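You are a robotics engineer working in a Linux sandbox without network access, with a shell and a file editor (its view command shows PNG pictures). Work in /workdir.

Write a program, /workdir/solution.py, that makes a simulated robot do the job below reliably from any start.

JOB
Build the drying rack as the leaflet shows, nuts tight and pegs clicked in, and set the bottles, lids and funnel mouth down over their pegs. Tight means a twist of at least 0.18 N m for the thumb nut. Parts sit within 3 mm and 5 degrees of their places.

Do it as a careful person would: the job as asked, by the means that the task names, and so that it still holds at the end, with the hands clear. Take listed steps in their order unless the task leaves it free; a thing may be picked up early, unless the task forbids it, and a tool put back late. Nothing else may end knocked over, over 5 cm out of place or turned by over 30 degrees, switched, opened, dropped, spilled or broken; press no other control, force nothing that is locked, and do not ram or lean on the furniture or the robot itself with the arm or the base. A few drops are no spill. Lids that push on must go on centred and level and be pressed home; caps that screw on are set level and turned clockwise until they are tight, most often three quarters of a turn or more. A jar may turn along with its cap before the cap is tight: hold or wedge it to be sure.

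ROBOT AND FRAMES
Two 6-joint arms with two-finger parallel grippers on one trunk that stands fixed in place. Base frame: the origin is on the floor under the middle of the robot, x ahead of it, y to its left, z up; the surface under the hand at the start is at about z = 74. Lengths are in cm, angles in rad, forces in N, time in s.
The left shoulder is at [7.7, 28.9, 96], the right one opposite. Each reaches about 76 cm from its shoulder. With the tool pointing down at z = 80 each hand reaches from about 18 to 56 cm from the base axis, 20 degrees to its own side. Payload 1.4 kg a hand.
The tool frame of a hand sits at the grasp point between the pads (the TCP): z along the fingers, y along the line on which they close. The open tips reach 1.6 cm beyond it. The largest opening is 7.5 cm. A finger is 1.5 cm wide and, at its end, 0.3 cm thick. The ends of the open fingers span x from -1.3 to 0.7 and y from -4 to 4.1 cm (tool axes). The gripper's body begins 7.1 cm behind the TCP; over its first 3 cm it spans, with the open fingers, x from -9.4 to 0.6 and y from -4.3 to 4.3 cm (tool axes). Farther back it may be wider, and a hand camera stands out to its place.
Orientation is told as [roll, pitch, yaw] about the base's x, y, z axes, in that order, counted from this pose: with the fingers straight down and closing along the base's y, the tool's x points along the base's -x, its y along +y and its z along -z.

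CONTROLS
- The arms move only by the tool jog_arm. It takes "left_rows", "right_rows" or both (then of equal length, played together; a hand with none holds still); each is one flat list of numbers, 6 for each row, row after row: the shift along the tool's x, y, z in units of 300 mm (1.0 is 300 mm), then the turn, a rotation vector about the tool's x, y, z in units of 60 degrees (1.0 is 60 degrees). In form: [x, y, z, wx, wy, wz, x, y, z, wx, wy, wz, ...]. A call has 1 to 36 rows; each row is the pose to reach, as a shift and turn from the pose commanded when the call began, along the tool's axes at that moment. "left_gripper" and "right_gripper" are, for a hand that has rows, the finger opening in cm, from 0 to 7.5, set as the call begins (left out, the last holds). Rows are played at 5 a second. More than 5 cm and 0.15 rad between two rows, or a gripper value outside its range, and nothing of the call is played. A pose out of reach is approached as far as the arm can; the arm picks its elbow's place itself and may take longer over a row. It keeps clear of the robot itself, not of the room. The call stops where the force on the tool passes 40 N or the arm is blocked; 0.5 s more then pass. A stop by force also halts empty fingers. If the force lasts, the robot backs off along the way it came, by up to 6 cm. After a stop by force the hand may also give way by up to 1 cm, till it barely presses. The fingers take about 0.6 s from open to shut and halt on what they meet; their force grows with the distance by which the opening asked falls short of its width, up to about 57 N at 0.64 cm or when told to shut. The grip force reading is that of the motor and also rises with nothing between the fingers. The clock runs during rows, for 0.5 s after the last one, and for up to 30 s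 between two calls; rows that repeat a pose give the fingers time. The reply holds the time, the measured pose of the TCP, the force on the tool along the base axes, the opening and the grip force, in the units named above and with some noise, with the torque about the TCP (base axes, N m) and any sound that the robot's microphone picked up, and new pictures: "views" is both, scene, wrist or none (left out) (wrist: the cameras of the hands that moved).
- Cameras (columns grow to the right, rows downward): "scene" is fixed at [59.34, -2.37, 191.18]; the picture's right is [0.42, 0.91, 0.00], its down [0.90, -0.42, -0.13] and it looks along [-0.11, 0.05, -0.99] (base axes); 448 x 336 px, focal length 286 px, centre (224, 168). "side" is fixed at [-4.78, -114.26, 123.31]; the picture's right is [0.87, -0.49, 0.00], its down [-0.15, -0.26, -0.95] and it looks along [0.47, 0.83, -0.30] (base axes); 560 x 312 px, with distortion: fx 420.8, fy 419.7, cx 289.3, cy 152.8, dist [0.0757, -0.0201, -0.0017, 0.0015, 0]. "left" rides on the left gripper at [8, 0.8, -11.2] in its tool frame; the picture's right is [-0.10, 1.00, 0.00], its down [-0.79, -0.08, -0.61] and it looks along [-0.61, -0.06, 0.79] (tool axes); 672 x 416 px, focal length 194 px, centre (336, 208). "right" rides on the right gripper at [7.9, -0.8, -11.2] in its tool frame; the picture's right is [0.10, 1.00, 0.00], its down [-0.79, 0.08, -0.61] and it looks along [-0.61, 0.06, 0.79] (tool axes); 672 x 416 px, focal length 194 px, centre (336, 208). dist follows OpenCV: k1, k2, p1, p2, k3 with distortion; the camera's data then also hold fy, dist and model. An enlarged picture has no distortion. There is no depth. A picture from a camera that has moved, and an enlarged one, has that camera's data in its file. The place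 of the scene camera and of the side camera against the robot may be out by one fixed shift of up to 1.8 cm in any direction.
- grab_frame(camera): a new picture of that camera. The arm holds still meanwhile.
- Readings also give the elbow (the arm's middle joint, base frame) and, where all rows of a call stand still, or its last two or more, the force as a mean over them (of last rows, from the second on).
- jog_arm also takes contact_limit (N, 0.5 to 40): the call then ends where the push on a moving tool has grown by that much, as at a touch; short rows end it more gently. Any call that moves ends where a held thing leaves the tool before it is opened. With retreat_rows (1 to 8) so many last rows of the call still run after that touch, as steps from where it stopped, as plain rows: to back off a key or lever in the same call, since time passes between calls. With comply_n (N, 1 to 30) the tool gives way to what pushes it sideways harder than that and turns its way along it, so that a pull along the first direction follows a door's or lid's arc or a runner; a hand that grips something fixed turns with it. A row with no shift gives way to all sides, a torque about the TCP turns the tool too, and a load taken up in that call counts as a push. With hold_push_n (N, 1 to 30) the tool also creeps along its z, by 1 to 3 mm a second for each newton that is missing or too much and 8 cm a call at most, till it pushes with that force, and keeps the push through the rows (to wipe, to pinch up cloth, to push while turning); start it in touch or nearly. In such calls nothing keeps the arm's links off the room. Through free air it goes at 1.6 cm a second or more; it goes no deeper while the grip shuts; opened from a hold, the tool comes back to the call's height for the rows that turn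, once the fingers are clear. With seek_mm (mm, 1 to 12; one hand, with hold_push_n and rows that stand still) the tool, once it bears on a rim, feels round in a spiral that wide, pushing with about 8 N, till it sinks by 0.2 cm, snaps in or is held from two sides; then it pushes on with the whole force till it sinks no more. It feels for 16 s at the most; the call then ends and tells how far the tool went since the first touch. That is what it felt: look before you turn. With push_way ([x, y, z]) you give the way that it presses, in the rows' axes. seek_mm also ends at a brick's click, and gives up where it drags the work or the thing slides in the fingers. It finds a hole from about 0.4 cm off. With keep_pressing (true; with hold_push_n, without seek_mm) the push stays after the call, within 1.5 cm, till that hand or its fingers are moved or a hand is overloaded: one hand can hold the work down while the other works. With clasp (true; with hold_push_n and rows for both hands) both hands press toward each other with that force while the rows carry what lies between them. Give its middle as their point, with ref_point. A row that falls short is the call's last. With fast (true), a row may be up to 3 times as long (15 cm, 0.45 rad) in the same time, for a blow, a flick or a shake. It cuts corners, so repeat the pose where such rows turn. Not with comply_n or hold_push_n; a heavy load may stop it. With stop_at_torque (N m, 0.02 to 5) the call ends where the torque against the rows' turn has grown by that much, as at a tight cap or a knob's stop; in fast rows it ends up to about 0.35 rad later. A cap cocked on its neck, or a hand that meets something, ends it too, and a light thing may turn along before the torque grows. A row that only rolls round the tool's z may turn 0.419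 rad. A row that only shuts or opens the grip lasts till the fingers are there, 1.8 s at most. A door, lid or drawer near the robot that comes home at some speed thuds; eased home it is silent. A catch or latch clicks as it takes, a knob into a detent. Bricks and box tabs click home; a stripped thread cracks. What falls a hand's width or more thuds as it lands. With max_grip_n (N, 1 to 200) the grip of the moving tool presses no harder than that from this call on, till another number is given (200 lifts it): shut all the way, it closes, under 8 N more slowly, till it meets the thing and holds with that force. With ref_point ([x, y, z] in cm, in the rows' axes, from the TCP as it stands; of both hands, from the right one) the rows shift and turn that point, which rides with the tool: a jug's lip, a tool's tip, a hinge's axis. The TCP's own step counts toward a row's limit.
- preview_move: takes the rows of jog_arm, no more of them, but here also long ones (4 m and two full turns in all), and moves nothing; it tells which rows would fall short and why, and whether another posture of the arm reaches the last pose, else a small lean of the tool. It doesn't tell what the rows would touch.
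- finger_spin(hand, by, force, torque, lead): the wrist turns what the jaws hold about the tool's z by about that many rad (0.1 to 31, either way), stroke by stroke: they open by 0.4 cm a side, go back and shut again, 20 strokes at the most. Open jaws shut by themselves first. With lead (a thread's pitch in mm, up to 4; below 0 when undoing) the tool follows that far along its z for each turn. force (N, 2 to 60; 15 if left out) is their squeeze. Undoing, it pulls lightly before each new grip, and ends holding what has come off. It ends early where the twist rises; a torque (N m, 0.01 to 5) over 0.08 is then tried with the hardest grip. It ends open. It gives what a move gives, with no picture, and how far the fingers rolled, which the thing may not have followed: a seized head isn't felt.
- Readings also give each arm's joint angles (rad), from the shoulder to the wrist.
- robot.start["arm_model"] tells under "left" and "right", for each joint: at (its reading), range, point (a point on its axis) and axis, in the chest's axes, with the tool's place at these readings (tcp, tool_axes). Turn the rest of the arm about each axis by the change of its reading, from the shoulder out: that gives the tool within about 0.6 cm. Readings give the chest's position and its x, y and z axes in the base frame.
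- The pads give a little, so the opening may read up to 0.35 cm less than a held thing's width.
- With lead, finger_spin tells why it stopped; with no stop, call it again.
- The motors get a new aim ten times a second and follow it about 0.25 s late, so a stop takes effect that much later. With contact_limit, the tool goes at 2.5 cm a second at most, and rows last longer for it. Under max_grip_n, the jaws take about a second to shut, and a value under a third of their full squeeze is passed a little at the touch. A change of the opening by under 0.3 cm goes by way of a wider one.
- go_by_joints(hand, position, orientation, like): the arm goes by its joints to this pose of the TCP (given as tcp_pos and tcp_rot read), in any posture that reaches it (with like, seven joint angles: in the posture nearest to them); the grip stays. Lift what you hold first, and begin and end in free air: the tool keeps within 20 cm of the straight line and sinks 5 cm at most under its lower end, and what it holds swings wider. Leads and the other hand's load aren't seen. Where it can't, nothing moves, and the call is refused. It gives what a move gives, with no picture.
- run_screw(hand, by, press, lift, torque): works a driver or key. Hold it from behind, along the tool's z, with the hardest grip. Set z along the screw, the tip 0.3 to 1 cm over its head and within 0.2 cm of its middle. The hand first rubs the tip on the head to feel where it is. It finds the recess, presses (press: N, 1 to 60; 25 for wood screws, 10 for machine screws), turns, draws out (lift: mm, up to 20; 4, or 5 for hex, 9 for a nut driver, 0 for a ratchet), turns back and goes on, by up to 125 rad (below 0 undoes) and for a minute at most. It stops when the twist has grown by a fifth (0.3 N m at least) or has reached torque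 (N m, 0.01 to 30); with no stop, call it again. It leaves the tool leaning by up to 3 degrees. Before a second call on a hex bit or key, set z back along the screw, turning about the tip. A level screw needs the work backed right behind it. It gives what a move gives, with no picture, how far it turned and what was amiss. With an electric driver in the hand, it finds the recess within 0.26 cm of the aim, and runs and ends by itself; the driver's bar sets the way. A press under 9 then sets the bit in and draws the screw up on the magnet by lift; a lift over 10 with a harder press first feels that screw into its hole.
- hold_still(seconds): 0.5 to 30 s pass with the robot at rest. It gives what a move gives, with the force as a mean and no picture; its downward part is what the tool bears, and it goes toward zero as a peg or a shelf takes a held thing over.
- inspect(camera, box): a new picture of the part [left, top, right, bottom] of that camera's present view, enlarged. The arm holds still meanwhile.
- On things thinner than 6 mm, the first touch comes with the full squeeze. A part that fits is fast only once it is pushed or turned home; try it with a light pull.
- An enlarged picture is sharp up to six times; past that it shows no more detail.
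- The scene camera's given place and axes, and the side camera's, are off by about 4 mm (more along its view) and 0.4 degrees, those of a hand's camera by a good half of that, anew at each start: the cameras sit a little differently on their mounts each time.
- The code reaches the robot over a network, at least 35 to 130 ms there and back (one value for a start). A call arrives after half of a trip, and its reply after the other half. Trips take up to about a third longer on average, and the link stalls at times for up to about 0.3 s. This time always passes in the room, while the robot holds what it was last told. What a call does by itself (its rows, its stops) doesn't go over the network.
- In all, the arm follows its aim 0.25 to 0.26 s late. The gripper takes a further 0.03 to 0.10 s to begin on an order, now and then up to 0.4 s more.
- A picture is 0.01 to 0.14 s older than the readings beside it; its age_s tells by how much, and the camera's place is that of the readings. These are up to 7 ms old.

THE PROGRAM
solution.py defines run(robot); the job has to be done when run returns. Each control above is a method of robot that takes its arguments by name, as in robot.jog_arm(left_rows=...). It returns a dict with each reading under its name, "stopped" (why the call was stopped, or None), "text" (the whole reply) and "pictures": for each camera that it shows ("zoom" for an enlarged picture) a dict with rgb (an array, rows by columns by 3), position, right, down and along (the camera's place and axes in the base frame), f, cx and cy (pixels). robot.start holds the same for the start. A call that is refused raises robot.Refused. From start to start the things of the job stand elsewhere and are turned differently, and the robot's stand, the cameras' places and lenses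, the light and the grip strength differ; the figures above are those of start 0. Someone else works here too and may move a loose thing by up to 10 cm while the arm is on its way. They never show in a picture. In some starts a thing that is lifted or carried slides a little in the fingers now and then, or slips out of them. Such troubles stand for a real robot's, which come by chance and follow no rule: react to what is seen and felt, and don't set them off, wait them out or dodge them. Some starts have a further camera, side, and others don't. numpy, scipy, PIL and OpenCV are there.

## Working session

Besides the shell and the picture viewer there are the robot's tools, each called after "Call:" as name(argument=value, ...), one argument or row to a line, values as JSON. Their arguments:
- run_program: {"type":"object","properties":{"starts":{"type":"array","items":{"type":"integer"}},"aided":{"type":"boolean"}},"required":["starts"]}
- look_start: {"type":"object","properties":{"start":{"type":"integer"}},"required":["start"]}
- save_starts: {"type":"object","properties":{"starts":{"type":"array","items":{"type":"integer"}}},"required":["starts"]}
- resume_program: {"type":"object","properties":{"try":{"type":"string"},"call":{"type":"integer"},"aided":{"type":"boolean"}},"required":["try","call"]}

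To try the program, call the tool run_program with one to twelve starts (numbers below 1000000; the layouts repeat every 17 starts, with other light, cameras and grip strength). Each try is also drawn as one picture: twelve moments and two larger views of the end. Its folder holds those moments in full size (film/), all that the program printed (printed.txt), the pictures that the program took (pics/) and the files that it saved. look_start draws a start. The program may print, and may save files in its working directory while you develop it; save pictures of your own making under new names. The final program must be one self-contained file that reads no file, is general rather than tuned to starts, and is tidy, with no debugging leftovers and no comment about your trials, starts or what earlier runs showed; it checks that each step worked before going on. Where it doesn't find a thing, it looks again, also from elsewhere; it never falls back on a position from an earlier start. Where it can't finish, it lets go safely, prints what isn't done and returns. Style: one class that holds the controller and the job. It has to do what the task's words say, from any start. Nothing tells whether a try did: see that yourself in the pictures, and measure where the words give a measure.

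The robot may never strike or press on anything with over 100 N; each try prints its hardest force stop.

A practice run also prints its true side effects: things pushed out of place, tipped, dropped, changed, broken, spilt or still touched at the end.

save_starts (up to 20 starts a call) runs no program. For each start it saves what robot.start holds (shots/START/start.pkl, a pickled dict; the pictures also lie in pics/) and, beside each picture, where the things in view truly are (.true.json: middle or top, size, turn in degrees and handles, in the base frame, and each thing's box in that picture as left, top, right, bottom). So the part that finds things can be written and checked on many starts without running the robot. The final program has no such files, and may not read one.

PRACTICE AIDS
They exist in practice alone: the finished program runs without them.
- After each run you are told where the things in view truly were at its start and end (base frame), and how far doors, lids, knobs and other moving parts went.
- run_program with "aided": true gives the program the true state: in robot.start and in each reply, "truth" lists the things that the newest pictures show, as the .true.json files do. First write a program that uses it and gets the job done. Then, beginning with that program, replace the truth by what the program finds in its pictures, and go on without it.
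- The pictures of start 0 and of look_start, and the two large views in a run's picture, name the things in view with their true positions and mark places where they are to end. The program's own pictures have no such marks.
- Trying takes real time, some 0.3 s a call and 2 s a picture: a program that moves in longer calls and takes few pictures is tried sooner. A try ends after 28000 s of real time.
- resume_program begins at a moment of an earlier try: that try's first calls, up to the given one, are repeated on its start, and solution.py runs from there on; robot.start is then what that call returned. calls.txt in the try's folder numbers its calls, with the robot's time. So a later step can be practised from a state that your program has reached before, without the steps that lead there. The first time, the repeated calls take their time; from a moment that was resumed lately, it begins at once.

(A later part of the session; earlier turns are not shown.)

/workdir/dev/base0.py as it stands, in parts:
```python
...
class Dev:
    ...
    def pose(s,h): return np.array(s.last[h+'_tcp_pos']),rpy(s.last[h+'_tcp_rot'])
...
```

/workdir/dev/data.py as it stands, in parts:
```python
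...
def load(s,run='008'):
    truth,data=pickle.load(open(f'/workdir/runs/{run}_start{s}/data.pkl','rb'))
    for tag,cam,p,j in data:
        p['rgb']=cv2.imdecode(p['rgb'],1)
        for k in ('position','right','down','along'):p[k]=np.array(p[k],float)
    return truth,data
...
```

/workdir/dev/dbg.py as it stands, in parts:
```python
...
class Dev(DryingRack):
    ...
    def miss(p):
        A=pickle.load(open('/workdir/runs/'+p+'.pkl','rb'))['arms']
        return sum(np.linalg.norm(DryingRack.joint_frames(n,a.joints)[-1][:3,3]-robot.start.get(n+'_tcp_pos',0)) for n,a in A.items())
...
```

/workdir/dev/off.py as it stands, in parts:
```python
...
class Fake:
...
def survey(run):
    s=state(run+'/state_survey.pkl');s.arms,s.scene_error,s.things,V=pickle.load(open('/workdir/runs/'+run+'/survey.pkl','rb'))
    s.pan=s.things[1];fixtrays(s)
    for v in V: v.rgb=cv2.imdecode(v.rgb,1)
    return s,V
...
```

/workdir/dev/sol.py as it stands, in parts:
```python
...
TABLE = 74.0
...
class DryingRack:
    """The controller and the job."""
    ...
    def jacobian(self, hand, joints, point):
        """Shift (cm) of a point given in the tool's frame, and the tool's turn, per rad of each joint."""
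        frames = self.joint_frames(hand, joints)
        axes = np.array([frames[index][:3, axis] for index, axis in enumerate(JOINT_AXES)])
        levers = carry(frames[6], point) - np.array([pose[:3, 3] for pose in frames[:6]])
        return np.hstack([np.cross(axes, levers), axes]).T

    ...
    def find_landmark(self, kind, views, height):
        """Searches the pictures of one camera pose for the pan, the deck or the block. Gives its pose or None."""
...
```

```bash
cd /workdir; ls runs/041_start30/pics | grep scene.png | head -5; cat > dev/x12.py <<'E'
from off import *
import glob,json,sys
from PIL import Image
def pic(path):
    j=json.load(open(path.replace('.png','.json'))); j['rgb']=np.array(Image.open(path).convert('RGB')); return j
for run in sys.argv[1:]:
    s,V=survey(run); 
    pan=s.pan.pose.copy()
    s.things=s.things[:1]
    v=V[0]
    calls=[]
    old=s.locate
    def loc(*a,**k):
        f=old(*a,**k); calls.append(f); return f
    s.locate=loc
    p=s.find_landmark('pan',[v],TABLE)
    print(run,pan[:2,3],[(f.pose[:2,3].round(0).tolist(),round(f.score,2),f.points) for f in calls[1::2] if f.score>0.25])
E
dev/py x12.py $(ls -d runs/041_* runs/040_* runs/039_* | xargs -n1 basename); cat src/40_vision.py | sed -n 95,216p
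```

```text
000_scene.png
004_scene.png
005_scene.png
067_scene.png
120_scene.png
                if (sights @ way).max() ** 2 > way @ way - form.bound ** 2:
                    pieces += [(piece, other.pose, 0.0) for piece in form.pieces]
        pieces += [(piece, view.eye @ pose, 0.1 if view.arm else 0.8) for piece, pose in view.hands]
        for piece, pose, margin in pieces:
            if not hidden.all():
                hidden[~hidden] = self.hides(piece, pose, origin, points[~hidden], margin, 0.45)
        return hidden

    def outline(self, form, pose, view, count=110):
        """Points on the outline of a shape and on its holes, the outward way at each, and its tint."""
        origin = carry(invert(pose), view.eye[:3, 3])
        edges, normals = [], []
        for piece in form.pieces:
            facing = (piece.planes[:, :3] @ origin + piece.planes[:, 3] > 0)[piece.sides]
            rim = facing[:, 0] != facing[:, 1]
            edges.append(piece.edges[rim])
            normals.append(piece.planes[piece.sides[rim], :3].sum(1))
        edges, normals = np.vstack(edges), np.vstack(normals)
        runs = edges[:, 1] - edges[:, 0]
        marks = np.r_[0, np.cumsum(np.linalg.norm(runs, axis=1))]
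        share, index = np.modf(np.interp((np.arange(count) + 0.5) / count * marks[-1], marks, np.arange(len(marks))))
        index = index.astype(int)
        points = edges[index, 0] + share[:, None] * runs[index]
        outward = unit(np.cross(runs[index], points - origin))
        outward *= np.sign((outward * normals[index]).sum(1))[:, None]
        free = points[:, 2] > form.crisp_above
        for piece in form.pieces:
            free &= ~self.hides(piece, np.eye(4), origin, points + 0.03 * outward, short=-np.inf)
        points, outward = points[free], outward[free]
        tints = np.tile(form.tint, (len(points), 1))
        if len(form.holes) and origin[2] > form.holes[0, 2]:
            ring = circle(14 if len(form.holes) > 1 else 24)
            rims = (form.holes[:, None, :3] + form.holes[:, None, 3:] * ring).reshape(-1, 3)
            spokes = np.tile(ring, (len(form.holes), 1))
            inward = unit(np.cross(np.cross(UP, spokes), rims - origin))
            inward *= -np.sign((inward * spokes).sum(1))[:, None]
            free = np.all([~self.hides(piece, np.eye(4), origin, rims + 0.03 * UP) for piece in form.pieces], 0)
            points, outward = np.vstack([points, rims[free]]), np.vstack([outward, inward[free]])
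            tints = np.vstack([tints, np.ones((free.sum(), 3))])
        return carry(pose, points), outward @ pose[:3, :3].T, tints

    @staticmethod
    def sample(view, pixels, step):
        """The colours at pixels, blurred to suit this step between them."""
        places = (pixels - 0.5).reshape(len(pixels), -1, 2)
        low = np.clip(places.min((0, 1)) - 2 * step - 2, 0, view.size - 2).astype(int)
        high = np.clip(places.max((0, 1)) + 2 * step + 3, low + 2, view.size).astype(int)
        patch = cv2.GaussianBlur(view.rgb[low[1]:high[1], low[0]:high[0]].astype(np.float32), (0, 0), 0.6 * step)
        colours = cv2.remap(patch, (places - low).astype(np.float32), None, cv2.INTER_CUBIC, None, cv2.BORDER_REPLICATE)
        return np.maximum(colours, 0).reshape(pixels.shape[:-1] + (3,))

    def probe(self, thing, pose, pivot, view, doubt, slack, lenient):
        """Looks across a thing's outline as far as its pose is in doubt.

        Gives for each point how it moves across with the pivot, and how much each place across looks
        like the thing's edge, both in steps that suit the doubt.
        """
        points, outward, tints = self.outline(SHAPES[thing.kind], pose, view)
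        shown = ~self.covered(view, points, thing)
        if shown.sum() < 6:
            return None
        points, outward, tints = points[shown], outward[shown], tints[shown]
        pixels = self.project(view, points)[0]
        tangents = unit(self.project(view, points + 1e-3 * np.cross(outward, unit(points - view.eye[:3, 3])))[0] - pixels)
        moved = self.project(view, points + 1e-3 * outward)[0] - pixels
        normals = unit(moved - (moved * tangents).sum(1, keepdims=True) * tangents)
        gains = (moved * normals).sum(1, keepdims=True) * 1e3 * outward
        slopes = np.hstack([gains, np.cross(points - pivot[:3, 3], gains)])
        spreads = np.sqrt(((slopes @ doubt) * slopes).sum(1))
        step = max(0.75, np.sort(spreads)[len(spreads) * 4 // 5] / 6, slack * np.linalg.norm(gains, axis=1).mean())
        across, beside = np.arange(-18, 19)[:, None, None] * step, np.array([-1.3, 0, 1.3])[:, None] * step
        strips = self.sample(view, pixels[:, None, None] + across * normals[:, None, None] + beside * tangents[:, None, None], step)
        slant, strips = np.linalg.norm(strips[:, 4:-4, 2] - strips[:, 4:-4, 0], axis=2), strips.mean(2)
        contrast = np.linalg.norm(strips[:, 4:-2] - strips[:, 2:-4], axis=2)
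        logs = np.log(strips + 12)
        fitting = np.clip(((logs[:, :-6] - logs[:, 6:]) * tints[:, None]).sum(2), 0, 1)
        pale = np.clip(1.6 - 4 * np.ptp(logs[:, :-6], axis=2), 0, 1) * np.clip(strips[:, :-6].mean(2) / 30 - 2, 0, 1)
        fitting = np.maximum(np.where(tints.any(1, keepdims=True), fitting, pale), lenient)
        faint = 14 - lenient * np.clip(9 - 0.06 * strips[:, 4:-4].mean(2), 0, 9)
        before, middle, after = contrast[:, :-2], contrast[:, 1:-1], contrast[:, 2:]
        scores = ((middle > before) & (middle >= after)) * middle ** 2 / (middle ** 2 + faint ** 2 + slant ** 2) * fitting[:, 1:-1]
        places = np.arange(-14, 15) + 0.5 * (after - before) / np.maximum(2 * middle - before - after, 1e-6)
        return Record(slopes=slopes / step, spreads=spreads / step, scores=scores, step=step,
                      places=np.where(scores > 0, places, 0), points=points, pixels=pixels, normals=normals)

    def locate(self, thing, guess, doubt, views, rounds=4, slack=0.025, lenient=0.0, riders=()):
        """Fits a thing's pose, with what rides on it, to pictures. Doubt is the covariance of the guess, as a step of nudged.

        Gives the pose, what the pictures alone tell of it (an inverse covariance), the share of the
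        outline that lies on fitting edges, and the number of outline points in sight.
        """
        pose, prior, search = guess, invert(doubt), doubt
        members = [(thing, np.eye(4))] + [(rider, invert(thing.pose) @ rider.pose) for rider in riders]
        for count in range(rounds):
            probes = list(filter(None, (self.probe(member, pose @ place, pose, view, search, slack, lenient)
                                        for view in views for member, place in members)))
            if not probes:
                return Record(pose=guess, told=np.zeros((6, 6)), score=0.0, points=0)
            slopes, scores, places = (np.vstack([getattr(probe, name) for probe in probes])
                                      for name in ("slopes", "scores", "places"))
            rows, gone = np.arange(len(scores)), difference(pose, guess)
            step = np.zeros(6)
            if count < rounds - 1:
                smooth = np.pad(cv2.GaussianBlur(scores, (9, 1), 1.3) * 3.2, ((0, 0), (1, 1)))
                few = rows[::1 + len(rows) // 200]
                for narrowing in (1.0, 0.3):
                    steps = step + narrowing * DICE @ np.linalg.cholesky(search).T
                    columns = np.clip(steps @ slopes[few].T + 15.5, 0, 30).astype(int)
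                    merit = smooth.take(few * 31 + columns).mean(1)
                    step = steps[np.argmax(merit - 0.012 * (((gone + steps) @ prior) * (gone + steps)).sum(1))]
            for width in (2.0, 1.3, 0.9, 0.9):
                misses = places - (slopes @ step)[:, None]
                likely = scores * np.exp(-0.5 * (misses / width) ** 2)
                best = likely.argmax(1)
                weights = likely[rows, best]
                told = slopes.T @ (slopes * weights[:, None])
                step = step + np.linalg.solve(told + prior, slopes.T @ (weights * misses[rows, best]) - prior @ (gone + step))
            pose = nudged(pose, step)
            search = invert(told / 150 + invert(search) * 1.5)
        return Record(pose=pose, told=told, score=weights.mean(), points=len(rows), probes=probes, misses=misses[rows, best],
                      weights=weights)
Traceback (most recent call last):
  File "/workdir/dev/x12.py", line 7, in <module>
    s,V=survey(run);
        ~~~~~~^^^^^
  File "/workdir/dev/off.py", line 69, in survey
    s=state(run+'/state_survey.pkl');s.arms,s.scene_error,s.things,V=pickle.load(open('/workdir/runs/'+run+'/survey.pkl','rb'))
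  File "/workdir/dev/off.py", line 67, in state
    s=DryingRack(Fake(0));s.__dict__.update(pickle.load(open('/workdir/runs/'+path,'rb')));fixtrays(s);return s
                                                        ~~~~^^^^^^^^^^^^^^^^^^^^^^^^^^^^
FileNotFoundError: [Errno 2] No such file or directory: '/workdir/runs/039_start22/state_survey.pkl'
```

View /workdir/runs/041_start30/pics/004_scene.png

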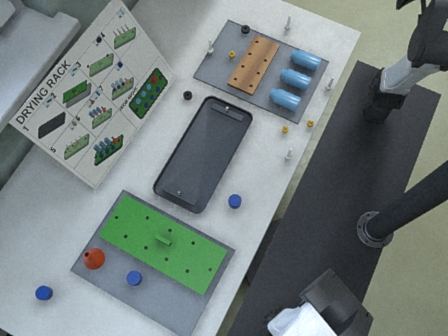

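```bash
cd /workdir; sed -i 's/^for run in sys.argv\[1:\]:/import os\nfor run in [r for r in sys.argv[1:] if os.path.exists(f"\/workdir\/runs\/{r}\/survey.pkl")]:/' dev/x12.py; dev/py x12.py $(ls -d runs/041_* runs/040_* runs/039_* runs/038_* | xargs -n1 basename)
```

```text
038_start17 [53.39  6.94] [([53.0, 7.0], np.float64(0.9), 110), ([12.0, 45.0], np.float64(0.44), 29), ([21.0, 9.0], np.float64(0.59), 67), ([50.0, -29.0], np.float64(0.55), 69)]
038_start18 [48.61 -3.22] [([49.0, -3.0], np.float64(0.98), 72), ([16.0, -31.0], np.float64(0.66), 66), ([16.0, 30.0], np.float64(0.66), 65), ([56.0, -13.0], np.float64(0.35), 90), ([46.0, 23.0], np.float64(0.5), 103)]
038_start19 [48.71  7.08] [([49.0, 7.0], np.float64(0.98), 71), ([46.0, 34.0], np.float64(0.5), 56), ([46.0, -29.0], np.float64(0.46), 89)]
038_start20 [65.79 73.87] [([53.0, 13.0], np.float64(0.95), 110), ([20.0, -5.0], np.float64(0.45), 29), ([20.0, 1.0], np.float64(0.37), 30)]
038_start22 [37.24  2.61] [([37.0, 2.0], np.float64(0.93), 73), ([46.0, -8.0], np.float64(0.26), 91)]
038_start23 [53.37  7.51] [([53.0, 7.0], np.float64(0.79), 110), ([64.0, -2.0], np.float64(0.29), 93), ([21.0, 18.0], np.float64(0.57), 67), ([21.0, 10.0], np.float64(0.56), 67)]
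038_start25 [53.72  1.96] [([54.0, 2.0], np.float64(0.98), 72), ([50.0, 29.0], np.float64(0.45), 70), ([21.0, 12.0], np.float64(0.57), 67), ([21.0, -12.0], np.float64(0.59), 64), ([21.0, 6.0], np.float64(0.56), 67)]
041_start24 [43.77  2.19] [([44.0, 2.0], np.float64(0.98), 70), ([38.0, 29.0], np.float64(0.5), 91), ([22.0, -34.0], np.float64(0.41), 42)]
041_start26 [53.18  6.92] [([53.0, 7.0], np.float64(0.98), 70), ([20.0, 43.0], np.float64(0.63), 57), ([20.0, 38.0], np.float64(0.58), 62), ([20.0, 28.0], np.float64(0.56), 70), ([20.0, 16.0], np.float64(0.57), 65), ([51.0, -29.0], np.float64(0.74), 56)]
041_start27 [53.42  6.81] [([53.0, 7.0], np.float64(0.98), 71), ([20.0, 34.0], np.float64(0.62), 61), ([20.0, 42.0], np.float64(0.56), 63), ([20.0, -27.0], np.float64(0.6), 62), ([20.0, 27.0], np.float64(0.61), 60), ([50.0, 33.0], np.float64(0.47), 58)]
041_start28 [38.86 -8.32] [([39.0, -8.0], np.float64(0.98), 110), ([36.0, 18.0], np.float64(0.32), 72)]
041_start29 [43.69  1.86] [([44.0, 2.0], np.float64(0.97), 90), ([41.0, 28.0], np.float64(0.62), 68), ([53.0, -9.0], np.float64(0.33), 70), ([44.0, 19.0], np.float64(0.43), 89), ([11.0, -42.0], np.float64(0.7), 34)]
041_start30 [ 40.54 -38.38] [([44.0, -3.0], np.float64(0.98), 56), ([53.0, -12.0], np.float64(0.53), 56), ([41.0, 25.0], np.float64(0.5), 110)]
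041_start31 [43.71 -2.95] [([44.0, -3.0], np.float64(0.97), 110), ([41.0, 25.0], np.float64(0.52), 110), ([53.0, 6.0], np.float64(0.31), 110), ([25.0, -39.0], np.float64(0.33), 54)]
041_start32 [44.02  6.86] [([44.0, 7.0], np.float64(0.98), 103), ([42.0, 35.0], np.float64(0.55), 110)]
041_start33 [43.48  7.08] [([43.0, 7.0], np.float64(0.98), 70), ([40.0, 35.0], np.float64(0.53), 110), ([54.0, -3.0], np.float64(0.38), 58)]
041_start36 [49.09  7.26] [([49.0, 7.0], np.float64(0.98), 110), ([17.0, 3.0], np.float64(0.36), 22)]
041_start37 [53.91 12.23] [([54.0, 12.0], np.float64(0.98), 72), ([21.0, 32.0], np.float64(0.5), 72), ([21.0, 13.0], np.float64(0.54), 68)]
041_start38 [38.26 -2.69] [([38.0, -3.0], np.float64(0.98), 69), ([47.0, -11.0], np.float64(0.4), 57), ([25.0, -39.0], np.float64(0.45), 44), ([35.0, 25.0], np.float64(0.44), 110)]
```

```bash
cd /workdir; cat > dev/x13.py <<'E'
import re,glob,sys,numpy as np
np.set_printoptions(precision=2,suppress=True,linewidth=200)
def nums(l): return np.array([float(x) for x in re.findall(r'-?\d+\.\d*(?:e-?\d+)?|-?\d+',l)])
for f in sorted(glob.glob('/workdir/runs/%s_*/out.txt'%sys.argv[1])):
    step='';arm='';taps=[];out=[]
    for l in open(f):
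        b=l.split('] ',1)[1] if '] ' in l else l
        if b.startswith('STEP'): step=b.strip()
        if b.startswith('move'): mv=b.split(); arm=[w for w in mv if w in('left','right')][0]
        if b.startswith('miss'): taps=[]; miss=nums(b)[1:]
        if b.startswith('tapped'): taps.append(nums(b))
        if b.startswith('pressed 13') and 'peg' in step:
            p=nums(b)[1:7]
            print(f[19:26],step[5:11],arm[0],len(taps),'miss',miss[:3],'tap1',taps[0][1:4],'last',taps[-1][1:4],'pr',p[:5])
E
python3 dev/x13.py 041 | cut -c1-170
```

```text
tart24/ 3 long r 1 miss [0.35 0.39 0.4 ] tap1 [-0.11 -0.1   0.47] last [-0.11 -0.1   0.47] pr [-0.22 -0.11 -0.58 -0.21  0.36]
tart24/ 4 long r 2 miss [0.1  0.27 0.16] tap1 [-0.05 -0.09  0.68] last [-0.02 -0.09  0.57] pr [-0.17 -0.11 -0.36 -0.19  0.27]
tart24/ 5 long r 1 miss [ 0.21  0.1  -0.09] tap1 [-0.07 -0.05  0.56] last [-0.07 -0.05  0.56] pr [-0.16 -0.03 -0.3  -0.16  0.26]
tart24/ 6 long r 1 miss [ 0.08 -0.01  0.09] tap1 [0.01 0.01 0.58] last [0.01 0.01 0.58] pr [-0.03 -0.03 -0.36 -0.01  0.16]
tart24/ 7 shor r 1 miss [0.08 0.   0.03] tap1 [-0.1  -0.11  0.45] last [-0.1  -0.11  0.45] pr [-0.15 -0.18 -0.33 -0.27  0.31]
tart24/ 8 shor r 1 miss [0.03 0.26 0.37] tap1 [ 0.02 -0.13  0.47] last [ 0.02 -0.13  0.47] pr [-0.09 -0.08 -0.31 -0.3   0.04]
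tart24/ 9 shor l 5 miss [ 0.07 -0.14  0.1 ] tap1 [-0.11  0.15  0.8 ] last [-0.04  0.16  0.55] pr [-0.14  0.19 -0.16  0.37  0.11]
tart26/ 3 long l 4 miss [0.15 0.04 0.09] tap1 [-0.13 -0.02  0.72] last [-0.11 -0.01  0.53] pr [-0.19  0.   -0.39 -0.11  0.07]
tart26/ 4 long r 1 miss [-0.11 -0.17 -0.16] tap1 [-0.11  0.    0.43] last [-0.11  0.    0.43] pr [-0.27  0.05 -0.59 -0.12  0.35]
tart26/ 5 long l 4 miss [ 0.04 -0.    0.14] tap1 [-0.16 -0.06  0.78] last [-0.06  0.09  0.58] pr [-0.24  0.04 -0.42 -0.31 -0.23]
tart26/ 6 long l 1 miss [ 0.01  0.02 -0.03] tap1 [-0.17  0.03  0.53] last [-0.17  0.03  0.53] pr [-0.31  0.09 -0.45  0.24  0.68]
tart26/ 7 shor l 5 miss [-0.02  0.04 -0.06] tap1 [-0.16  0.05  0.68] last [-0.15  0.01  0.53] pr [-0.21  0.07 -0.15  0.04  0.18]
tart26/ 8 shor r 3 miss [0.12 0.05 0.22] tap1 [-0.07 -0.13  0.64] last [-0.1  -0.12  0.48] pr [-0.22 -0.12 -0.46 -0.27  0.28]
tart28/ 3 long r 3 miss [0.36 0.01 0.18] tap1 [-0.38 -0.    0.95] last [-0.06  0.07  0.45] pr [-0.1   0.02 -0.29 -0.32 -0.23]
tart28/ 4 long r 3 miss [-0.04  0.18  0.04] tap1 [ 0.09 -0.2   0.94] last [ 0.06 -0.09  0.56] pr [-0.05 -0.13 -0.25 -0.13  0.02]
tart28/ 5 long r 5 miss [-0.01 -0.01  0.14] tap1 [ 0.01 -0.01  0.68] last [0.08 0.06 0.54] pr [ 0.04  0.   -0.37  0.01 -0.11]
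tart29/ 3 long r 1 miss [0.12 0.36 0.18] tap1 [-0.03 -0.18  0.51] last [-0.03 -0.18  0.51] pr [-0.1  -0.22 -0.46 -0.32  0.17]
tart29/ 4 long r 1 miss [0.17 0.08 0.02] tap1 [-0.04 -0.06  0.58] last [-0.04 -0.06  0.58] pr [-0.12 -0.09 -0.34 -0.16  0.18]
tart29/ 5 long r 5 miss [ 0.06  0.11 -0.04] tap1 [-0.03 -0.04  0.76] last [-0.1   0.03  0.52] pr [-0.15 -0.06 -0.36  0.2  -0.13]
tart29/ 6 long r 3 miss [ 0.12  0.09 -0.08] tap1 [-0.13 -0.12  0.78] last [-0.19 -0.02  0.59] pr [-0.25 -0.1  -0.31 -0.01  0.26]
tart29/ 7 shor l 6 miss [ 0.21 -0.16  0.35] tap1 [-0.08  0.03  0.83] last [-0.07  0.    0.59] pr [-0.06  0.04 -0.12  0.11  0.29]
tart29/ 8 shor r 1 miss [-0.    0.08  0.08] tap1 [-0.02 -0.06  0.55] last [-0.02 -0.06  0.55] pr [-0.03 -0.07 -0.24 -0.18  0.09]
tart29/ 9 shor r 6 miss [0.02 0.01 0.98] tap1 [-0.05 -0.07  0.69] last [-0.11 -0.03  0.49] pr [-0.12 -0.11 -0.26 -0.34  0.36]
tart31/ 3 long l 3 miss [-0.06 -0.09 -0.01] tap1 [-0.15  0.21  0.94] last [ 0.   -0.    0.57] pr [-0.07  0.02 -0.2  -0.11 -0.04]
tart31/ 4 long r 3 miss [0.29 0.04 0.12] tap1 [-0.09 -0.02  0.8 ] last [-0.05  0.03  0.54] pr [-0.18  0.02 -0.22  0.06  0.12]
tart31/ 5 long r 3 miss [0.3  0.09 0.06] tap1 [-0.13  0.03  0.8 ] last [-0.12  0.01  0.59] pr [-0.18 -0.02 -0.22 -0.05  0.34]
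tart31/ 6 long r 5 miss [0.12 0.05 0.1 ] tap1 [-0.14  0.01  0.75] last [-0.18  0.07  0.58] pr [-0.24 -0.05 -0.23  0.41 -0.48]
tart31/ 7 shor l 6 miss [ 0.04 -0.07  0.07] tap1 [-0.08  0.08  0.83] last [-0.01  0.09  0.58] pr [-0.02  0.13 -0.04  0.27 -0.04]
tart31/ 8 shor r 2 miss [-0.    0.09  0.08] tap1 [ 0.04 -0.03  0.73] last [ 0.   -0.06  0.56] pr [-0.01 -0.06 -0.13 -0.21 -0.07]
tart31/ 9 shor r 3 miss [-0.04  0.02 -0.02] tap1 [ 0.09 -0.07  0.67] last [ 0.08 -0.13  0.59] pr [ 0.04 -0.12 -0.09 -0.23 -0.14]
tart32/ 3 long l 1 miss [0.34 0.12 0.35] tap1 [-0.08 -0.18  0.59] last [-0.08 -0.18  0.59] pr [-0.05 -0.07 -0.14 -0.24 -0.07]
tart32/ 4 long r 3 miss [-0.03  0.15  0.25] tap1 [ 0.13 -0.08  0.68] last [ 0.07 -0.03  0.58] pr [-0.01 -0.11 -0.46 -0.05 -0.19]
tart32/ 5 long r 1 miss [-0.04 -0.05 -0.04] tap1 [-0.05 -0.11  0.35] last [-0.05 -0.11  0.35] pr [-0.05 -0.2  -0.47 -1.13 -0.54]
tart32/ 6 long r 2 miss [ 0.   -0.08 -0.12] tap1 [-0.06  0.01  0.72] last [-0.08 -0.01  0.49] pr [-0.02 -0.2  -0.3  -0.37 -0.28]
tart32/ 7 shor r 1 miss [-0.26 -0.24 -0.41] tap1 [ 0.04 -0.05  0.46] last [ 0.04 -0.05  0.46] pr [ 0.03 -0.12 -0.24 -0.17 -0.16]
tart32/ 8 shor r 1 miss [-0.04 -0.16 -0.  ] tap1 [ 0.03 -0.03  0.43] last [ 0.03 -0.03  0.43] pr [-0.08 -0.08 -0.28 -0.36 -0.09]
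tart32/ 9 shor r 2 miss [-0.08  0.17  0.  ] tap1 [-0.01 -0.06  0.67] last [-0.03 -0.08  0.45] pr [-0.02 -0.11 -0.31 -0.58 -0.21]
tart33/ 3 long l 2 miss [ 0.12 -0.05  0.12] tap1 [-0.04 -0.04  0.68] last [-0.12 -0.02  0.57] pr [-0.06 -0.01 -0.21 -0.06 -0.01]
tart33/ 4 long l 4 miss [ 0.16 -0.12 -0.03] tap1 [-0.19  0.15  0.99] last [0.   0.1  0.59] pr [-0.11  0.02 -0.27  0.14  0.23]
tart33/ 5 long r 1 miss [ 0.14 -0.13 -0.13] tap1 [-0.14  0.08  0.6 ] last [-0.14  0.08  0.6 ] pr [-0.18 -0.01 -0.3  -0.02  0.26]
tart33/ 6 long r 2 miss [ 0.08 -0.02 -0.09] tap1 [-0.06  0.05  0.68] last [-0.09  0.08  0.49] pr [-0.16  0.06 -0.26 -0.08  0.43]
tart33/ 7 shor r 1 miss [0.09 0.17 0.2 ] tap1 [-0.06 -0.16  0.49] last [-0.06 -0.16  0.49] pr [-0.2  -0.18 -0.23 -0.29  0.58]
tart33/ 8 shor l 4 miss [-0.04 -0.07 -0.22] tap1 [ 0.01 -0.    0.76] last [0.01 0.05 0.53] pr [ 0.09  0.03 -0.25  0.72 -0.46]
tart33/ 9 shor r 3 miss [ 0.06  0.04 -0.08] tap1 [-0.12 -0.12  0.75] last [-0.19 -0.06  0.55] pr [-0.24 -0.11 -0.19  0.01  0.2 ]
tart36/ 3 long l 3 miss [ 0.13 -0.07 -0.03] tap1 [-0.04  0.02  0.72] last [-0.07  0.02  0.48] pr [-0.13 -0.03 -0.34 -0.05  0.04]
tart36/ 4 long l 2 miss [ 0.24 -0.11  0.02] tap1 [-0.02  0.    0.66] last [-0.01 -0.01  0.42] pr [-0.05 -0.01 -0.25 -0.13 -0.21]
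tart36/ 5 long r 2 miss [ 0.04 -0.07 -0.12] tap1 [-0.11 -0.04  0.67] last [-0.06 -0.09  0.48] pr [-0.23 -0.06 -0.21 -0.16  0.49]
tart36/ 6 long r 2 miss [-0.12 -0.12 -0.14] tap1 [-0.09  0.01  0.72] last [-0.13  0.09  0.52] pr [-0.29  0.17 -0.23  2.55  0.19]
tart36/ 7 shor l 4 miss [0.1  0.09 0.12] tap1 [-0.15  0.03  0.63] last [-0.07 -0.01  0.53] pr [-0.11  0.02 -0.06 -0.13  0.2 ]
tart36/ 8 shor l 5 miss [ 0.09  0.09 -0.02] tap1 [-0.17  0.01  0.79] last [-0.22 -0.01  0.52] pr [-0.28  0.07 -0.2  -0.01  0.39]
tart36/ 9 shor r 3 miss [-0.12 -0.03 -0.24] tap1 [ 0.04 -0.1   0.79] last [-0.04 -0.02  0.53] pr [-0.04 -0.08 -0.15 -0.01 -0.08]
tart37/ 3 long l 2 miss [0.18 0.2  0.18] tap1 [ 0.23 -0.27  0.98] last [-0.1  -0.09  0.55] pr [-0.17  0.   -0.27  0.12  0.35]
tart37/ 4 long l 2 miss [-0.01 -0.09  0.25] tap1 [-0.03  0.08  0.64] last [-0.03  0.09  0.52] pr [-0.12  0.09 -0.3   0.2   0.28]
tart37/ 5 long r 1 miss [-0.19 -0.02  0.05] tap1 [-0.03 -0.06  0.59] last [-0.03 -0.06  0.59] pr [-0.11 -0.17 -0.46 -0.38  0.18]
tart37/ 6 long r 3 miss [-0.12  0.03  0.02] tap1 [-0.01 -0.17  0.76] last [-0.06 -0.16  0.48] pr [-0.2  -0.15 -0.5  -0.04 -0.1 ]
tart37/ 7 shor l 1 miss [-0.13 -0.   -0.1 ] tap1 [-0.11  0.09  0.58] last [-0.11  0.09  0.58] pr [-0.17  0.14 -0.18  0.41  0.12]
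tart37/ 8 shor r 2 miss [-0.13  0.03  0.08] tap1 [-0.03 -0.17  0.65] last [-0.01 -0.15  0.48] pr [-0.18 -0.16 -0.46 -0.46  0.43]
tart38/ 3 long r 1 miss [-0.06  0.11  0.32] tap1 [-0.03 -0.07  0.42] last [-0.03 -0.07  0.42] pr [-0.14 -0.08 -0.27 -0.12  0.43]
tart38/ 4 long r 3 miss [0.08 0.12 0.03] tap1 [-0.07 -0.12  0.79] last [-0.12 -0.11  0.5 ] pr [-0.22 -0.15 -0.2  -0.12  0.38]
tart38/ 5 long r 4 miss [-0.08 -0.02  0.06] tap1 [-0.07 -0.09  0.72] last [-0.12 -0.06  0.51] pr [-0.26  0.05 -0.24  1.17  1.01]
tart38/ 6 long r 5 miss [0.17 0.04 0.01] tap1 [ 0.07 -0.07  0.75] last [-0.22  0.1   0.53] pr [-0.17 -0.01 -0.04  0.48 -0.73]
tart38/ 7 shor l 6 miss [-0.09  0.    0.03] tap1 [-0.02  0.03  0.76] last [0.07 0.09 0.51] pr [ 0.05  0.12 -0.12  0.18 -0.3 ]
tart38/ 8 shor r 2 miss [0.12 0.12 0.12] tap1 [-0.08 -0.    0.73] last [-0.04  0.1   0.52] pr [-0.05  0.02 -0.23  0.11  0.27]
tart38/ 9 shor l 6 miss [ 0.14 -0.2   0.13] tap1 [-0.15  0.08  0.82] last [-0.03  0.07  0.53] pr [-0.16  0.1  -0.34 -1.08 -0.68]
```

```bash
cd /workdir; for s in $(grep -l "did not find its hole" runs/041_*/out.txt); do echo $s; grep -v 'True \[\| False \[\|still there\|~\|travel\|trim' $s | grep -B19 -m2 "did not find its hole" | cut -c1-120; done | head -70
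```

```text
runs/041_start28/out.txt
[1414s #858] miss 3.0 [ 0.11 0.11 0.11 0.43 -0.22 0.04]
[1416s #861] (80) gauge long peg score 0.45 25 moved [-0.03 0.02 0.01 0.21 0.17 0.09]
[1416s #861] (81) rack deck score 0.66 336 moved [ 0. 0.02 -0.03 0.05 0.09 -0.05]
[1416s #861] miss 1.5 [ 0.15 0.12 0.03 0.17 -0.25 -0.19]
[1422s #862] tapped 0.08 [-0.04 -0.07 1.38 -0.12 0.07 0.11]
[1426s #863] tapped 0.18 [ 0.06 -0. 1.38 0.01 -0.11 0.2 ]
[1431s #864] tapped 0.28 [ 0.19 0.11 0.84 0.26 -0.48 0.3 ]
[1436s #865] tapped 0.2 [ 0.18 0.13 0.84 0.16 -0.55 0.3 ]
[1441s #866] tapped 0.38 [ 0.11 0.12 0.81 0.32 -0.57 0.48]
[1446s #867] tapped 0.48 [ 0.14 0.1 0.9 0.29 -0.74 0.3 ]
[1447s #870] (82) gauge long peg score 0.44 22 moved [-0.01 0.02 0.01 0.14 0.06 0.01]
[1447s #870] (83) rack deck score 0.65 357 moved [-0.02 -0.05 0.11 -0.04 0.06 -0.09]
[1447s #870] miss 1.7 [-0.08 -0.19 -0.07 -0.27 0.34 -0.26]
[1453s #871] tapped 0.08 [ 0.12 0.17 1.03 0.25 -0.41 0.34]
[1457s #872] tapped 0.18 [ 0.08 0.14 0.98 0.32 -0.51 0.25]
[1462s #873] tapped 0.28 [ 0.17 0.15 0.84 0.32 -0.71 0.29]
[1467s #874] tapped 0.2 [ 0.08 0.13 0.81 0.41 -0.65 0.29]
[1472s #875] tapped 0.38 [ 0.06 0.12 0.76 0.57 -0.89 0.32]
[1477s #876] tapped 0.48 [ 0.08 0.19 0.89 0.77 -0.88 0.46]
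[1477s #876] MISHAP the peg did not find its hole
runs/041_start31/out.txt
[1073s #603] miss 3.0 [ 0.07 -0.13 -0.07 -0.08 -0.24 -0.05]
[1076s #606] (70) gauge long peg score 0.46 61 moved [-0. -0.01 0.01 0.11 -0.3 0.02]
[1076s #606] (71) rack deck score 0.55 636 moved [-0.01 0.05 0. 0.01 -0.04 -0.05]
[1076s #606] miss 1.5 [-0.01 0.1 -0.02 -0.16 0.18 0.09]
[1081s #607] tapped 0.08 [ 0.01 -0.02 0.81 0.21 0.16 -0.12]
[1084s #608] tapped 0.18 [ 0.01 -0.04 0.76 0.14 0.06 -0.12]
[1089s #609] tapped 0.28 [ 0.05 -0.13 0.68 -0.12 -0.07 -0.29]
[1094s #610] tapped 0.2 [ 0.03 -0.07 0.73 -0.06 0.02 -0.12]
[1099s #611] tapped 0.38 [ 0.02 -0.04 0.74 0.08 -0.03 -0.24]
[1104s #612] tapped 0.48 [ 0.01 -0.02 0.74 0.05 0.02 -0.07]
[1106s #615] (72) gauge long peg score 0.49 61 moved [-0.01 0. 0. 0.08 0.06 0.03]
[1106s #615] (73) rack deck score 0.53 658 moved [ 0.01 -0.04 0.05 0.08 0.01 -0.02]
[1106s #615] miss 1.7 [-0.08 -0.05 0.09 -0.14 0.33 -0.07]
[1111s #616] tapped 0.08 [-0.06 0. 0.75 0.08 0.02 -0.02]
[1115s #617] tapped 0.18 [-0.07 0. 0.72 0.02 0.12 0.06]
[1120s #618] tapped 0.28 [-0.12 0.08 0.67 0.19 0.33 0.06]
[1125s #619] tapped 0.2 [-0.12 0.08 0.68 0.19 0.33 0.13]
[1130s #620] tapped 0.38 [-0.12 0.12 0.66 0.36 0.54 0.15]
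[1135s #621] tapped 0.48 [-0.12 0.12 0.68 0.35 0.67 0.41]
[1135s #621] MISHAP the peg did not find its hole
runs/041_start38/out.txt
[1329s #822] miss 3.0 [-0.08 0.05 -0.07 -0.67 -0.01 -0.08]
[1331s #825] (78) gauge long peg score 0.62 19 moved [ 0.02 0.04 -0.01 0.41 -0.12 0.03]
[1331s #825] (79) rack deck score 0.74 332 moved [ 0.01 -0. -0.02 -0.03 -0.03 0.07]
[1331s #825] miss 1.5 [ 0.03 0.03 0.07 -0.53 -0.14 0.07]
[1336s #826] tapped 0.08 [-0.11 -0.18 0.99 -0.01 0.34 -0.31]
[1340s #827] tapped 0.18 [ 0.08 -0.11 0.97 0.05 0.25 -0.17]
[1345s #828] tapped 0.28 [ 0.21 0.02 0.99 0.39 0.05 -0.2 ]
[1350s #829] tapped 0.2 [-0.01 -0.08 1.01 0.16 0.08 -0.34]
[1354s #830] tapped 0.38 [ 0.2 0.05 1. 0.33 0.14 -0.2 ]
[1360s #831] tapped 0.48 [-0.03 0.03 0.98 0.34 0.02 -0.12]
[1361s #834] (80) gauge long peg score 0.58 19 moved [ 0.01 -0.01 -0. -0.34 -0.31 -0. ]
[1361s #834] (81) rack deck score 0.76 331 moved [ 0.01 -0.03 0.07 -0.01 -0.01 -0.05]
[1361s #834] miss 1.7 [ 0.14 -0.05 0.1 0.3 -0.26 -0.03]
[1366s #835] tapped 0.08 [-0.08 0.09 0.93 0.09 0.09 0.13]
[1370s #836] tapped 0.18 [-0.2 0.2 0.87 0.54 0.15 -0.09]
[1375s #837] tapped 0.28 [-0.05 0.09 0.89 0.41 0.43 0.06]
[1380s #838] tapped 0.2 [ 0.02 -0.12 0.91 0.29 0.21 0.01]
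[1385s #839] tapped 0.38 [ 0.33 -0.19 0.87 -0.17 -0.23 0.13]
[1390s #840] tapped 0.48 [ 0.26 -0.21 0.91 -0.17 -0.22 -0.11]
[1390s #840] MISHAP the peg did not find its hole
```

```bash
cd /workdir; cat > dev/x14.py <<'E'
from off import *
import re,glob
s=DryingRack(Fake(0))
def nums(l): return np.array([float(x) for x in re.findall(r'-?\d+\.\d*(?:e[-+]?\d+)?|-?\d+',l)])
R=[]
for f in sorted(glob.glob('/workdir/runs/041_*/out.txt')):
    T=[];tr=[]
    for l in open(f):
        b=l.split('] ',1)[1] if '] ' in l else l
        if b.startswith('~'):
            n=nums(b)[2:]; arm=b.split()[1]
            if len(n)<30: continue
            J=s.jacobian(arm,np.radians(n[24:30]),np.zeros(3))[:3]
            T.append((J@np.radians(n[:6]),J@np.radians(n[6:12]),n[:6],n[6:12]));tr=[]
        if b.startswith('trim'): tr.append(nums(b)*[1,1,2])
        if b.startswith('move'): kind=b.split()[1]
        if b.startswith('at grasp'):
            g=nums(b); R.append((T[-2][0][2],T[-1][1][2],T[-1][0][2],tr[0][2],g[2],len(tr)))
            if abs(g[2])>0.2: print(f[19:26],kind,np.array(R[-1]),g[:3],T[-1][2],T[-1][3])
R=np.array(R);print(len(R),R.mean(0),R.std(0));print(np.corrcoef(R.T))
E
dev/py x14.py; grep -n "def skin" -A14 src/17_shapes.py
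```

```text
tart26/ deck [-0.28 -0.78 -0.22 -0.22 -0.21  3.  ] [-0.08  0.02 -0.21] [ 0.    0.26  0.02  0.18  0.26 -0.09] [-0.31  0.95  0.32 -0.83 -0.04  0.04]
tart26/ long [ 0.16 -0.38  0.34  0.34  0.29  2.  ] [-0.01  0.02  0.29] [ 0.08 -0.23 -0.15 -0.04 -0.03 -0.23] [ 0.01  0.37  0.38 -1.17 -0.23  0.16]
tart29/ long [ 0.25 -0.28  0.45  0.44  0.33  3.  ] [-0.06  0.04  0.33] [ 0.14 -0.27 -0.45  0.25 -0.02  0.05] [ 0.01  0.38  0.14 -1.    0.16  0.14]
tart29/ bottle [ 0.15 -0.41  0.28  0.28  0.28  1.  ] [ 0.05 -0.02  0.28] [ 0.07 -0.13 -0.43  0.51 -0.11 -0.21] [ 0.39  0.36  0.32 -0.78  0.09  0.09]
tart32/ long [ 0.1  -0.43  0.33  0.32  0.29  3.  ] [ 0.03 -0.11  0.29] [-0.01 -0.56  0.23 -0.17 -0.16 -0.21] [-0.04  0.6  -0.16 -0.58  0.1   0.15]
tart32/ bottle [ 0.07 -0.5   0.23  0.24  0.36  3.  ] [-0.03 -0.07  0.36] [-0.03 -0.02 -0.47 -0.12 -0.12 -0.21] [-0.02  1.08 -0.99  0.29  0.11 -0.56]
tart32/ bottle [-0.04 -0.57  0.18  0.18 -0.22  3.  ] [-0.17  0.13 -0.22] [-0.06 -0.27  0.15 -0.16 -0.29 -0.06] [-0.41  0.66 -0.25  0.07 -0.38  0.19]
tart33/ long [0.5  0.06 0.21 0.22 0.27 3.  ] [-0.15  0.42  0.27] [ 0.35 -0.25 -0.05  0.4   0.18  0.21] [ 0.35  0.03 -0.09 -0.47  0.36  0.21]
tart36/ long [-0.28 -0.86 -0.19 -0.22 -0.22  1.  ] [-0.   -0.07 -0.22] [-0.07  0.51 -0.32  0.06 -0.   -0.2 ] [-0.22  1.78 -0.32 -1.2  -0.1   0.14]
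tart36/ short [ 0.33 -0.16 -0.12 -0.14  0.4   3.  ] [ 0.12 -0.    0.4 ] [-0.12 -1.28  2.73 -1.1  -0.09 -0.07] [-0.43  0.97 -1.33 -0.37  0.17 -0.08]
tart38/ nut [ 0.19 -0.29  0.24  0.22  0.28  2.  ] [-0.07 -0.01  0.28] [-0.15 -0.29  0.04 -0.05 -0.21  0.09] [-0.5  -0.36  1.38 -1.33  0.19 -0.13]
tart38/ bottle [ 0.23 -0.34  0.18  0.18  0.32  3.  ] [-0.04 -0.02  0.32] [ 0.1  -0.12 -0.51  0.72 -0.26  0.18] [-0.02  0.78  0.2  -0.81 -0.23  0.33]
176 [ 0.04 -0.47  0.05  0.05  0.04  1.93] [0.14 0.15 0.1  0.11 0.1  0.83]
[[1.   0.93 0.26 0.27 0.41 0.14]
 [0.93 1.   0.24 0.26 0.4  0.13]
 [0.26 0.24 1.   1.   0.73 0.2 ]
 [0.27 0.26 1.   1.   0.72 0.19]
 [0.41 0.4  0.73 0.72 1.   0.1 ]
 [0.14 0.13 0.2  0.19 0.1  1.  ]]
34:def skin(piece, spacing):
35-    """Points spread over a piece's surface."""
36-    low, high = piece.corners.min(0), piece.corners.max(0)
37-    axes = [np.linspace(a, b, 2 + int((b - a) / spacing)) for a, b in zip(low, high)]
38-    points = np.array(list(itertools.product(*axes)))
39-    depths = (points @ piece.planes[:, :3].T + piece.planes[:, 3]).max(1)
40-    return np.vstack([points[(depths > -0.6) & (depths < 0.3)], piece.corners[::1 + len(piece.corners) // 30]])
41-
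42-
43-def shape(tint, *pieces, holes=(), crisp_above=-np.inf):
44-    """Tint weighs the logarithms of red, green and blue so that the thing outscores what is around it."""
45-    corners = np.vstack([piece.corners for piece in pieces])
46-    middle = (corners.min(0) + corners.max(0)) / 2
47-    return Record(tint=np.array(tint, float), pieces=pieces, holes=np.reshape(holes, (-1, 4)), corners=corners,
48-                  crisp_above=crisp_above, length=corners[:, 2].max(), radius=np.linalg.norm(corners[:, :2], axis=1).max(),
```

```bash
cd /workdir; F='True \[\| False \[\|still there\|~\|travel\|trim\|again\|SAVED'; for s in 32 33; do echo == $s; grep -v "$F" runs/041_start$s/out.txt | grep -B5 "kept off" | cut -c1-170; done; echo == 28;  grep -v "$F" runs/041_start28/out.txt | awk '/STEP 6/{f=1} f' | grep -v 'tapped\|gauge\|rack\|miss ' | cut -c1-170 | head -50
```

```text
== 32
[1302s #815] STEP 4 long peg
[1302s #815] move long peg right 0.5 final [ 50.08 -24.48 74.78] [[ 0.5 0. -0.87] [-0.32 0. 4.45]]
[1316s #818] (72) examine long peg score 0.72 95 moved [ 0.08 0.05 -0.07 0.2 -0.11 -7.11]
[1320s #821] (73) examine long peg score 0.56 100 moved [ 0.08 -0.01 -0.01 0.04 0.01 -7.1 ]
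[1324s #825] at grasp [-0.12 0.53 -0. -0.7 -0.29 -0.81]
[1324s #825] MISHAP the hand is kept off the long peg
== 33
[1192s #730] STEP 5 long peg
[1192s #730] move long peg right 0.4 final [55.34 -8.86 74.24] [[ 0.38 0. -0.92] [-0.31 0. 4.49]]
[1206s #733] (66) examine long peg score 0.59 93 moved [ 0.05 0.03 -0.26 0.01 -0.09 -23.08]
[1209s #736] (67) examine long peg score 0.48 97 moved [ 0.02 0.05 0.06 0.1 -0.04 -23.08]
[1213s #740] at grasp [-0.15 0.42 0.27 -0.94 -0.45 -0.05]
[1213s #740] MISHAP the hand is kept off the long peg
== 28
[1711s #1013] STEP 6 long peg
[1711s #1013] move long peg left 2.4 [[ 0. 0. 1. ] [ 23.25 -10.25 74. ]] [ 18.51 -16.68 74.25] [[ 0. 0. -1. ] [-0.25 0. 3.73]]
[1728s #1016] (101) examine long peg score 0.02 24 moved [-0.09 0.13 -0.26 0.75 -0.01 -0. ]
[1728s #1016] MISHAP the long peg is not where it was
[1804s #1086] STEP 6 long peg
[1804s #1086] move long peg left 3.3 [[ 0. 0. 1. ] [ 23.25 -10.25 74. ]] [ 18.47 -16.67 74.18] [[ 0. 0. -1. ] [-0.25 0. 3.73]]
[1827s #1088] (102) examine long peg score 0.02 26 moved [ 0.03 0.07 -0.18 0.51 -0.23 0.04]
[1827s #1088] MISHAP the long peg is not where it was
[1902s #1158] STEP 6 long peg
[1902s #1158] move long peg left 3.2 [[ 0. 0. 1. ] [23.75 9.25 74. ]] [ 18.44 -16.45 73.94] [[-0.26 0. -0.97] [ 0.53 0. 3.85]]
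[1938s #1160] (103) examine long peg score 0.04 70 moved [ 0.2 0.15 0.06 0.69 -0.29 -14.92]
[1938s #1160] MISHAP the long peg is not where it was
[2006s #1226] STEP 6 long peg
[2006s #1226] move long peg left 4.1 [[ 0. 0. 1. ] [ 23.25 -10.25 74. ]] [ 18.49 -16.65 74.29] [[ 0. 0. -1. ] [-0.25 0. 3.73]]
[2042s #1228] (104) examine long peg score 0.02 28 moved [ 0.01 -0.04 -0.29 0.24 -0.15 0.02]
[2042s #1228] MISHAP the long peg is not where it was
[2119s #1298] STEP 6 long peg
[2119s #1298] MISHAP no long peg is within reach
[2205s #1358] unsteady [ 0.02 -0.16 0.07]
[2215s #1367] STEP 6 long peg
[2215s #1367] MISHAP no long peg is within reach
[2264s #1415] unsteady [-0.07 0.18 0.03]
[2282s #1432] STEP 6 long peg
[2282s #1432] MISHAP no long peg is within reach
[2356s #1499] STEP 6 long peg
[2356s #1499] move long peg left 4.2 [[ 0. 0. 1. ] [23.75 9.25 74. ]] [ 18.46 -16.62 74.2 ] [[-0.26 0. -0.97] [ 0.53 0. 3.85]]
[2393s #1501] (105) examine long peg score 0.18 68 moved [ 0.07 -0.09 -0.21 0.07 -0.26 -14.89]
[2393s #1501] MISHAP the long peg is not where it was
[2403s #1504] END
```

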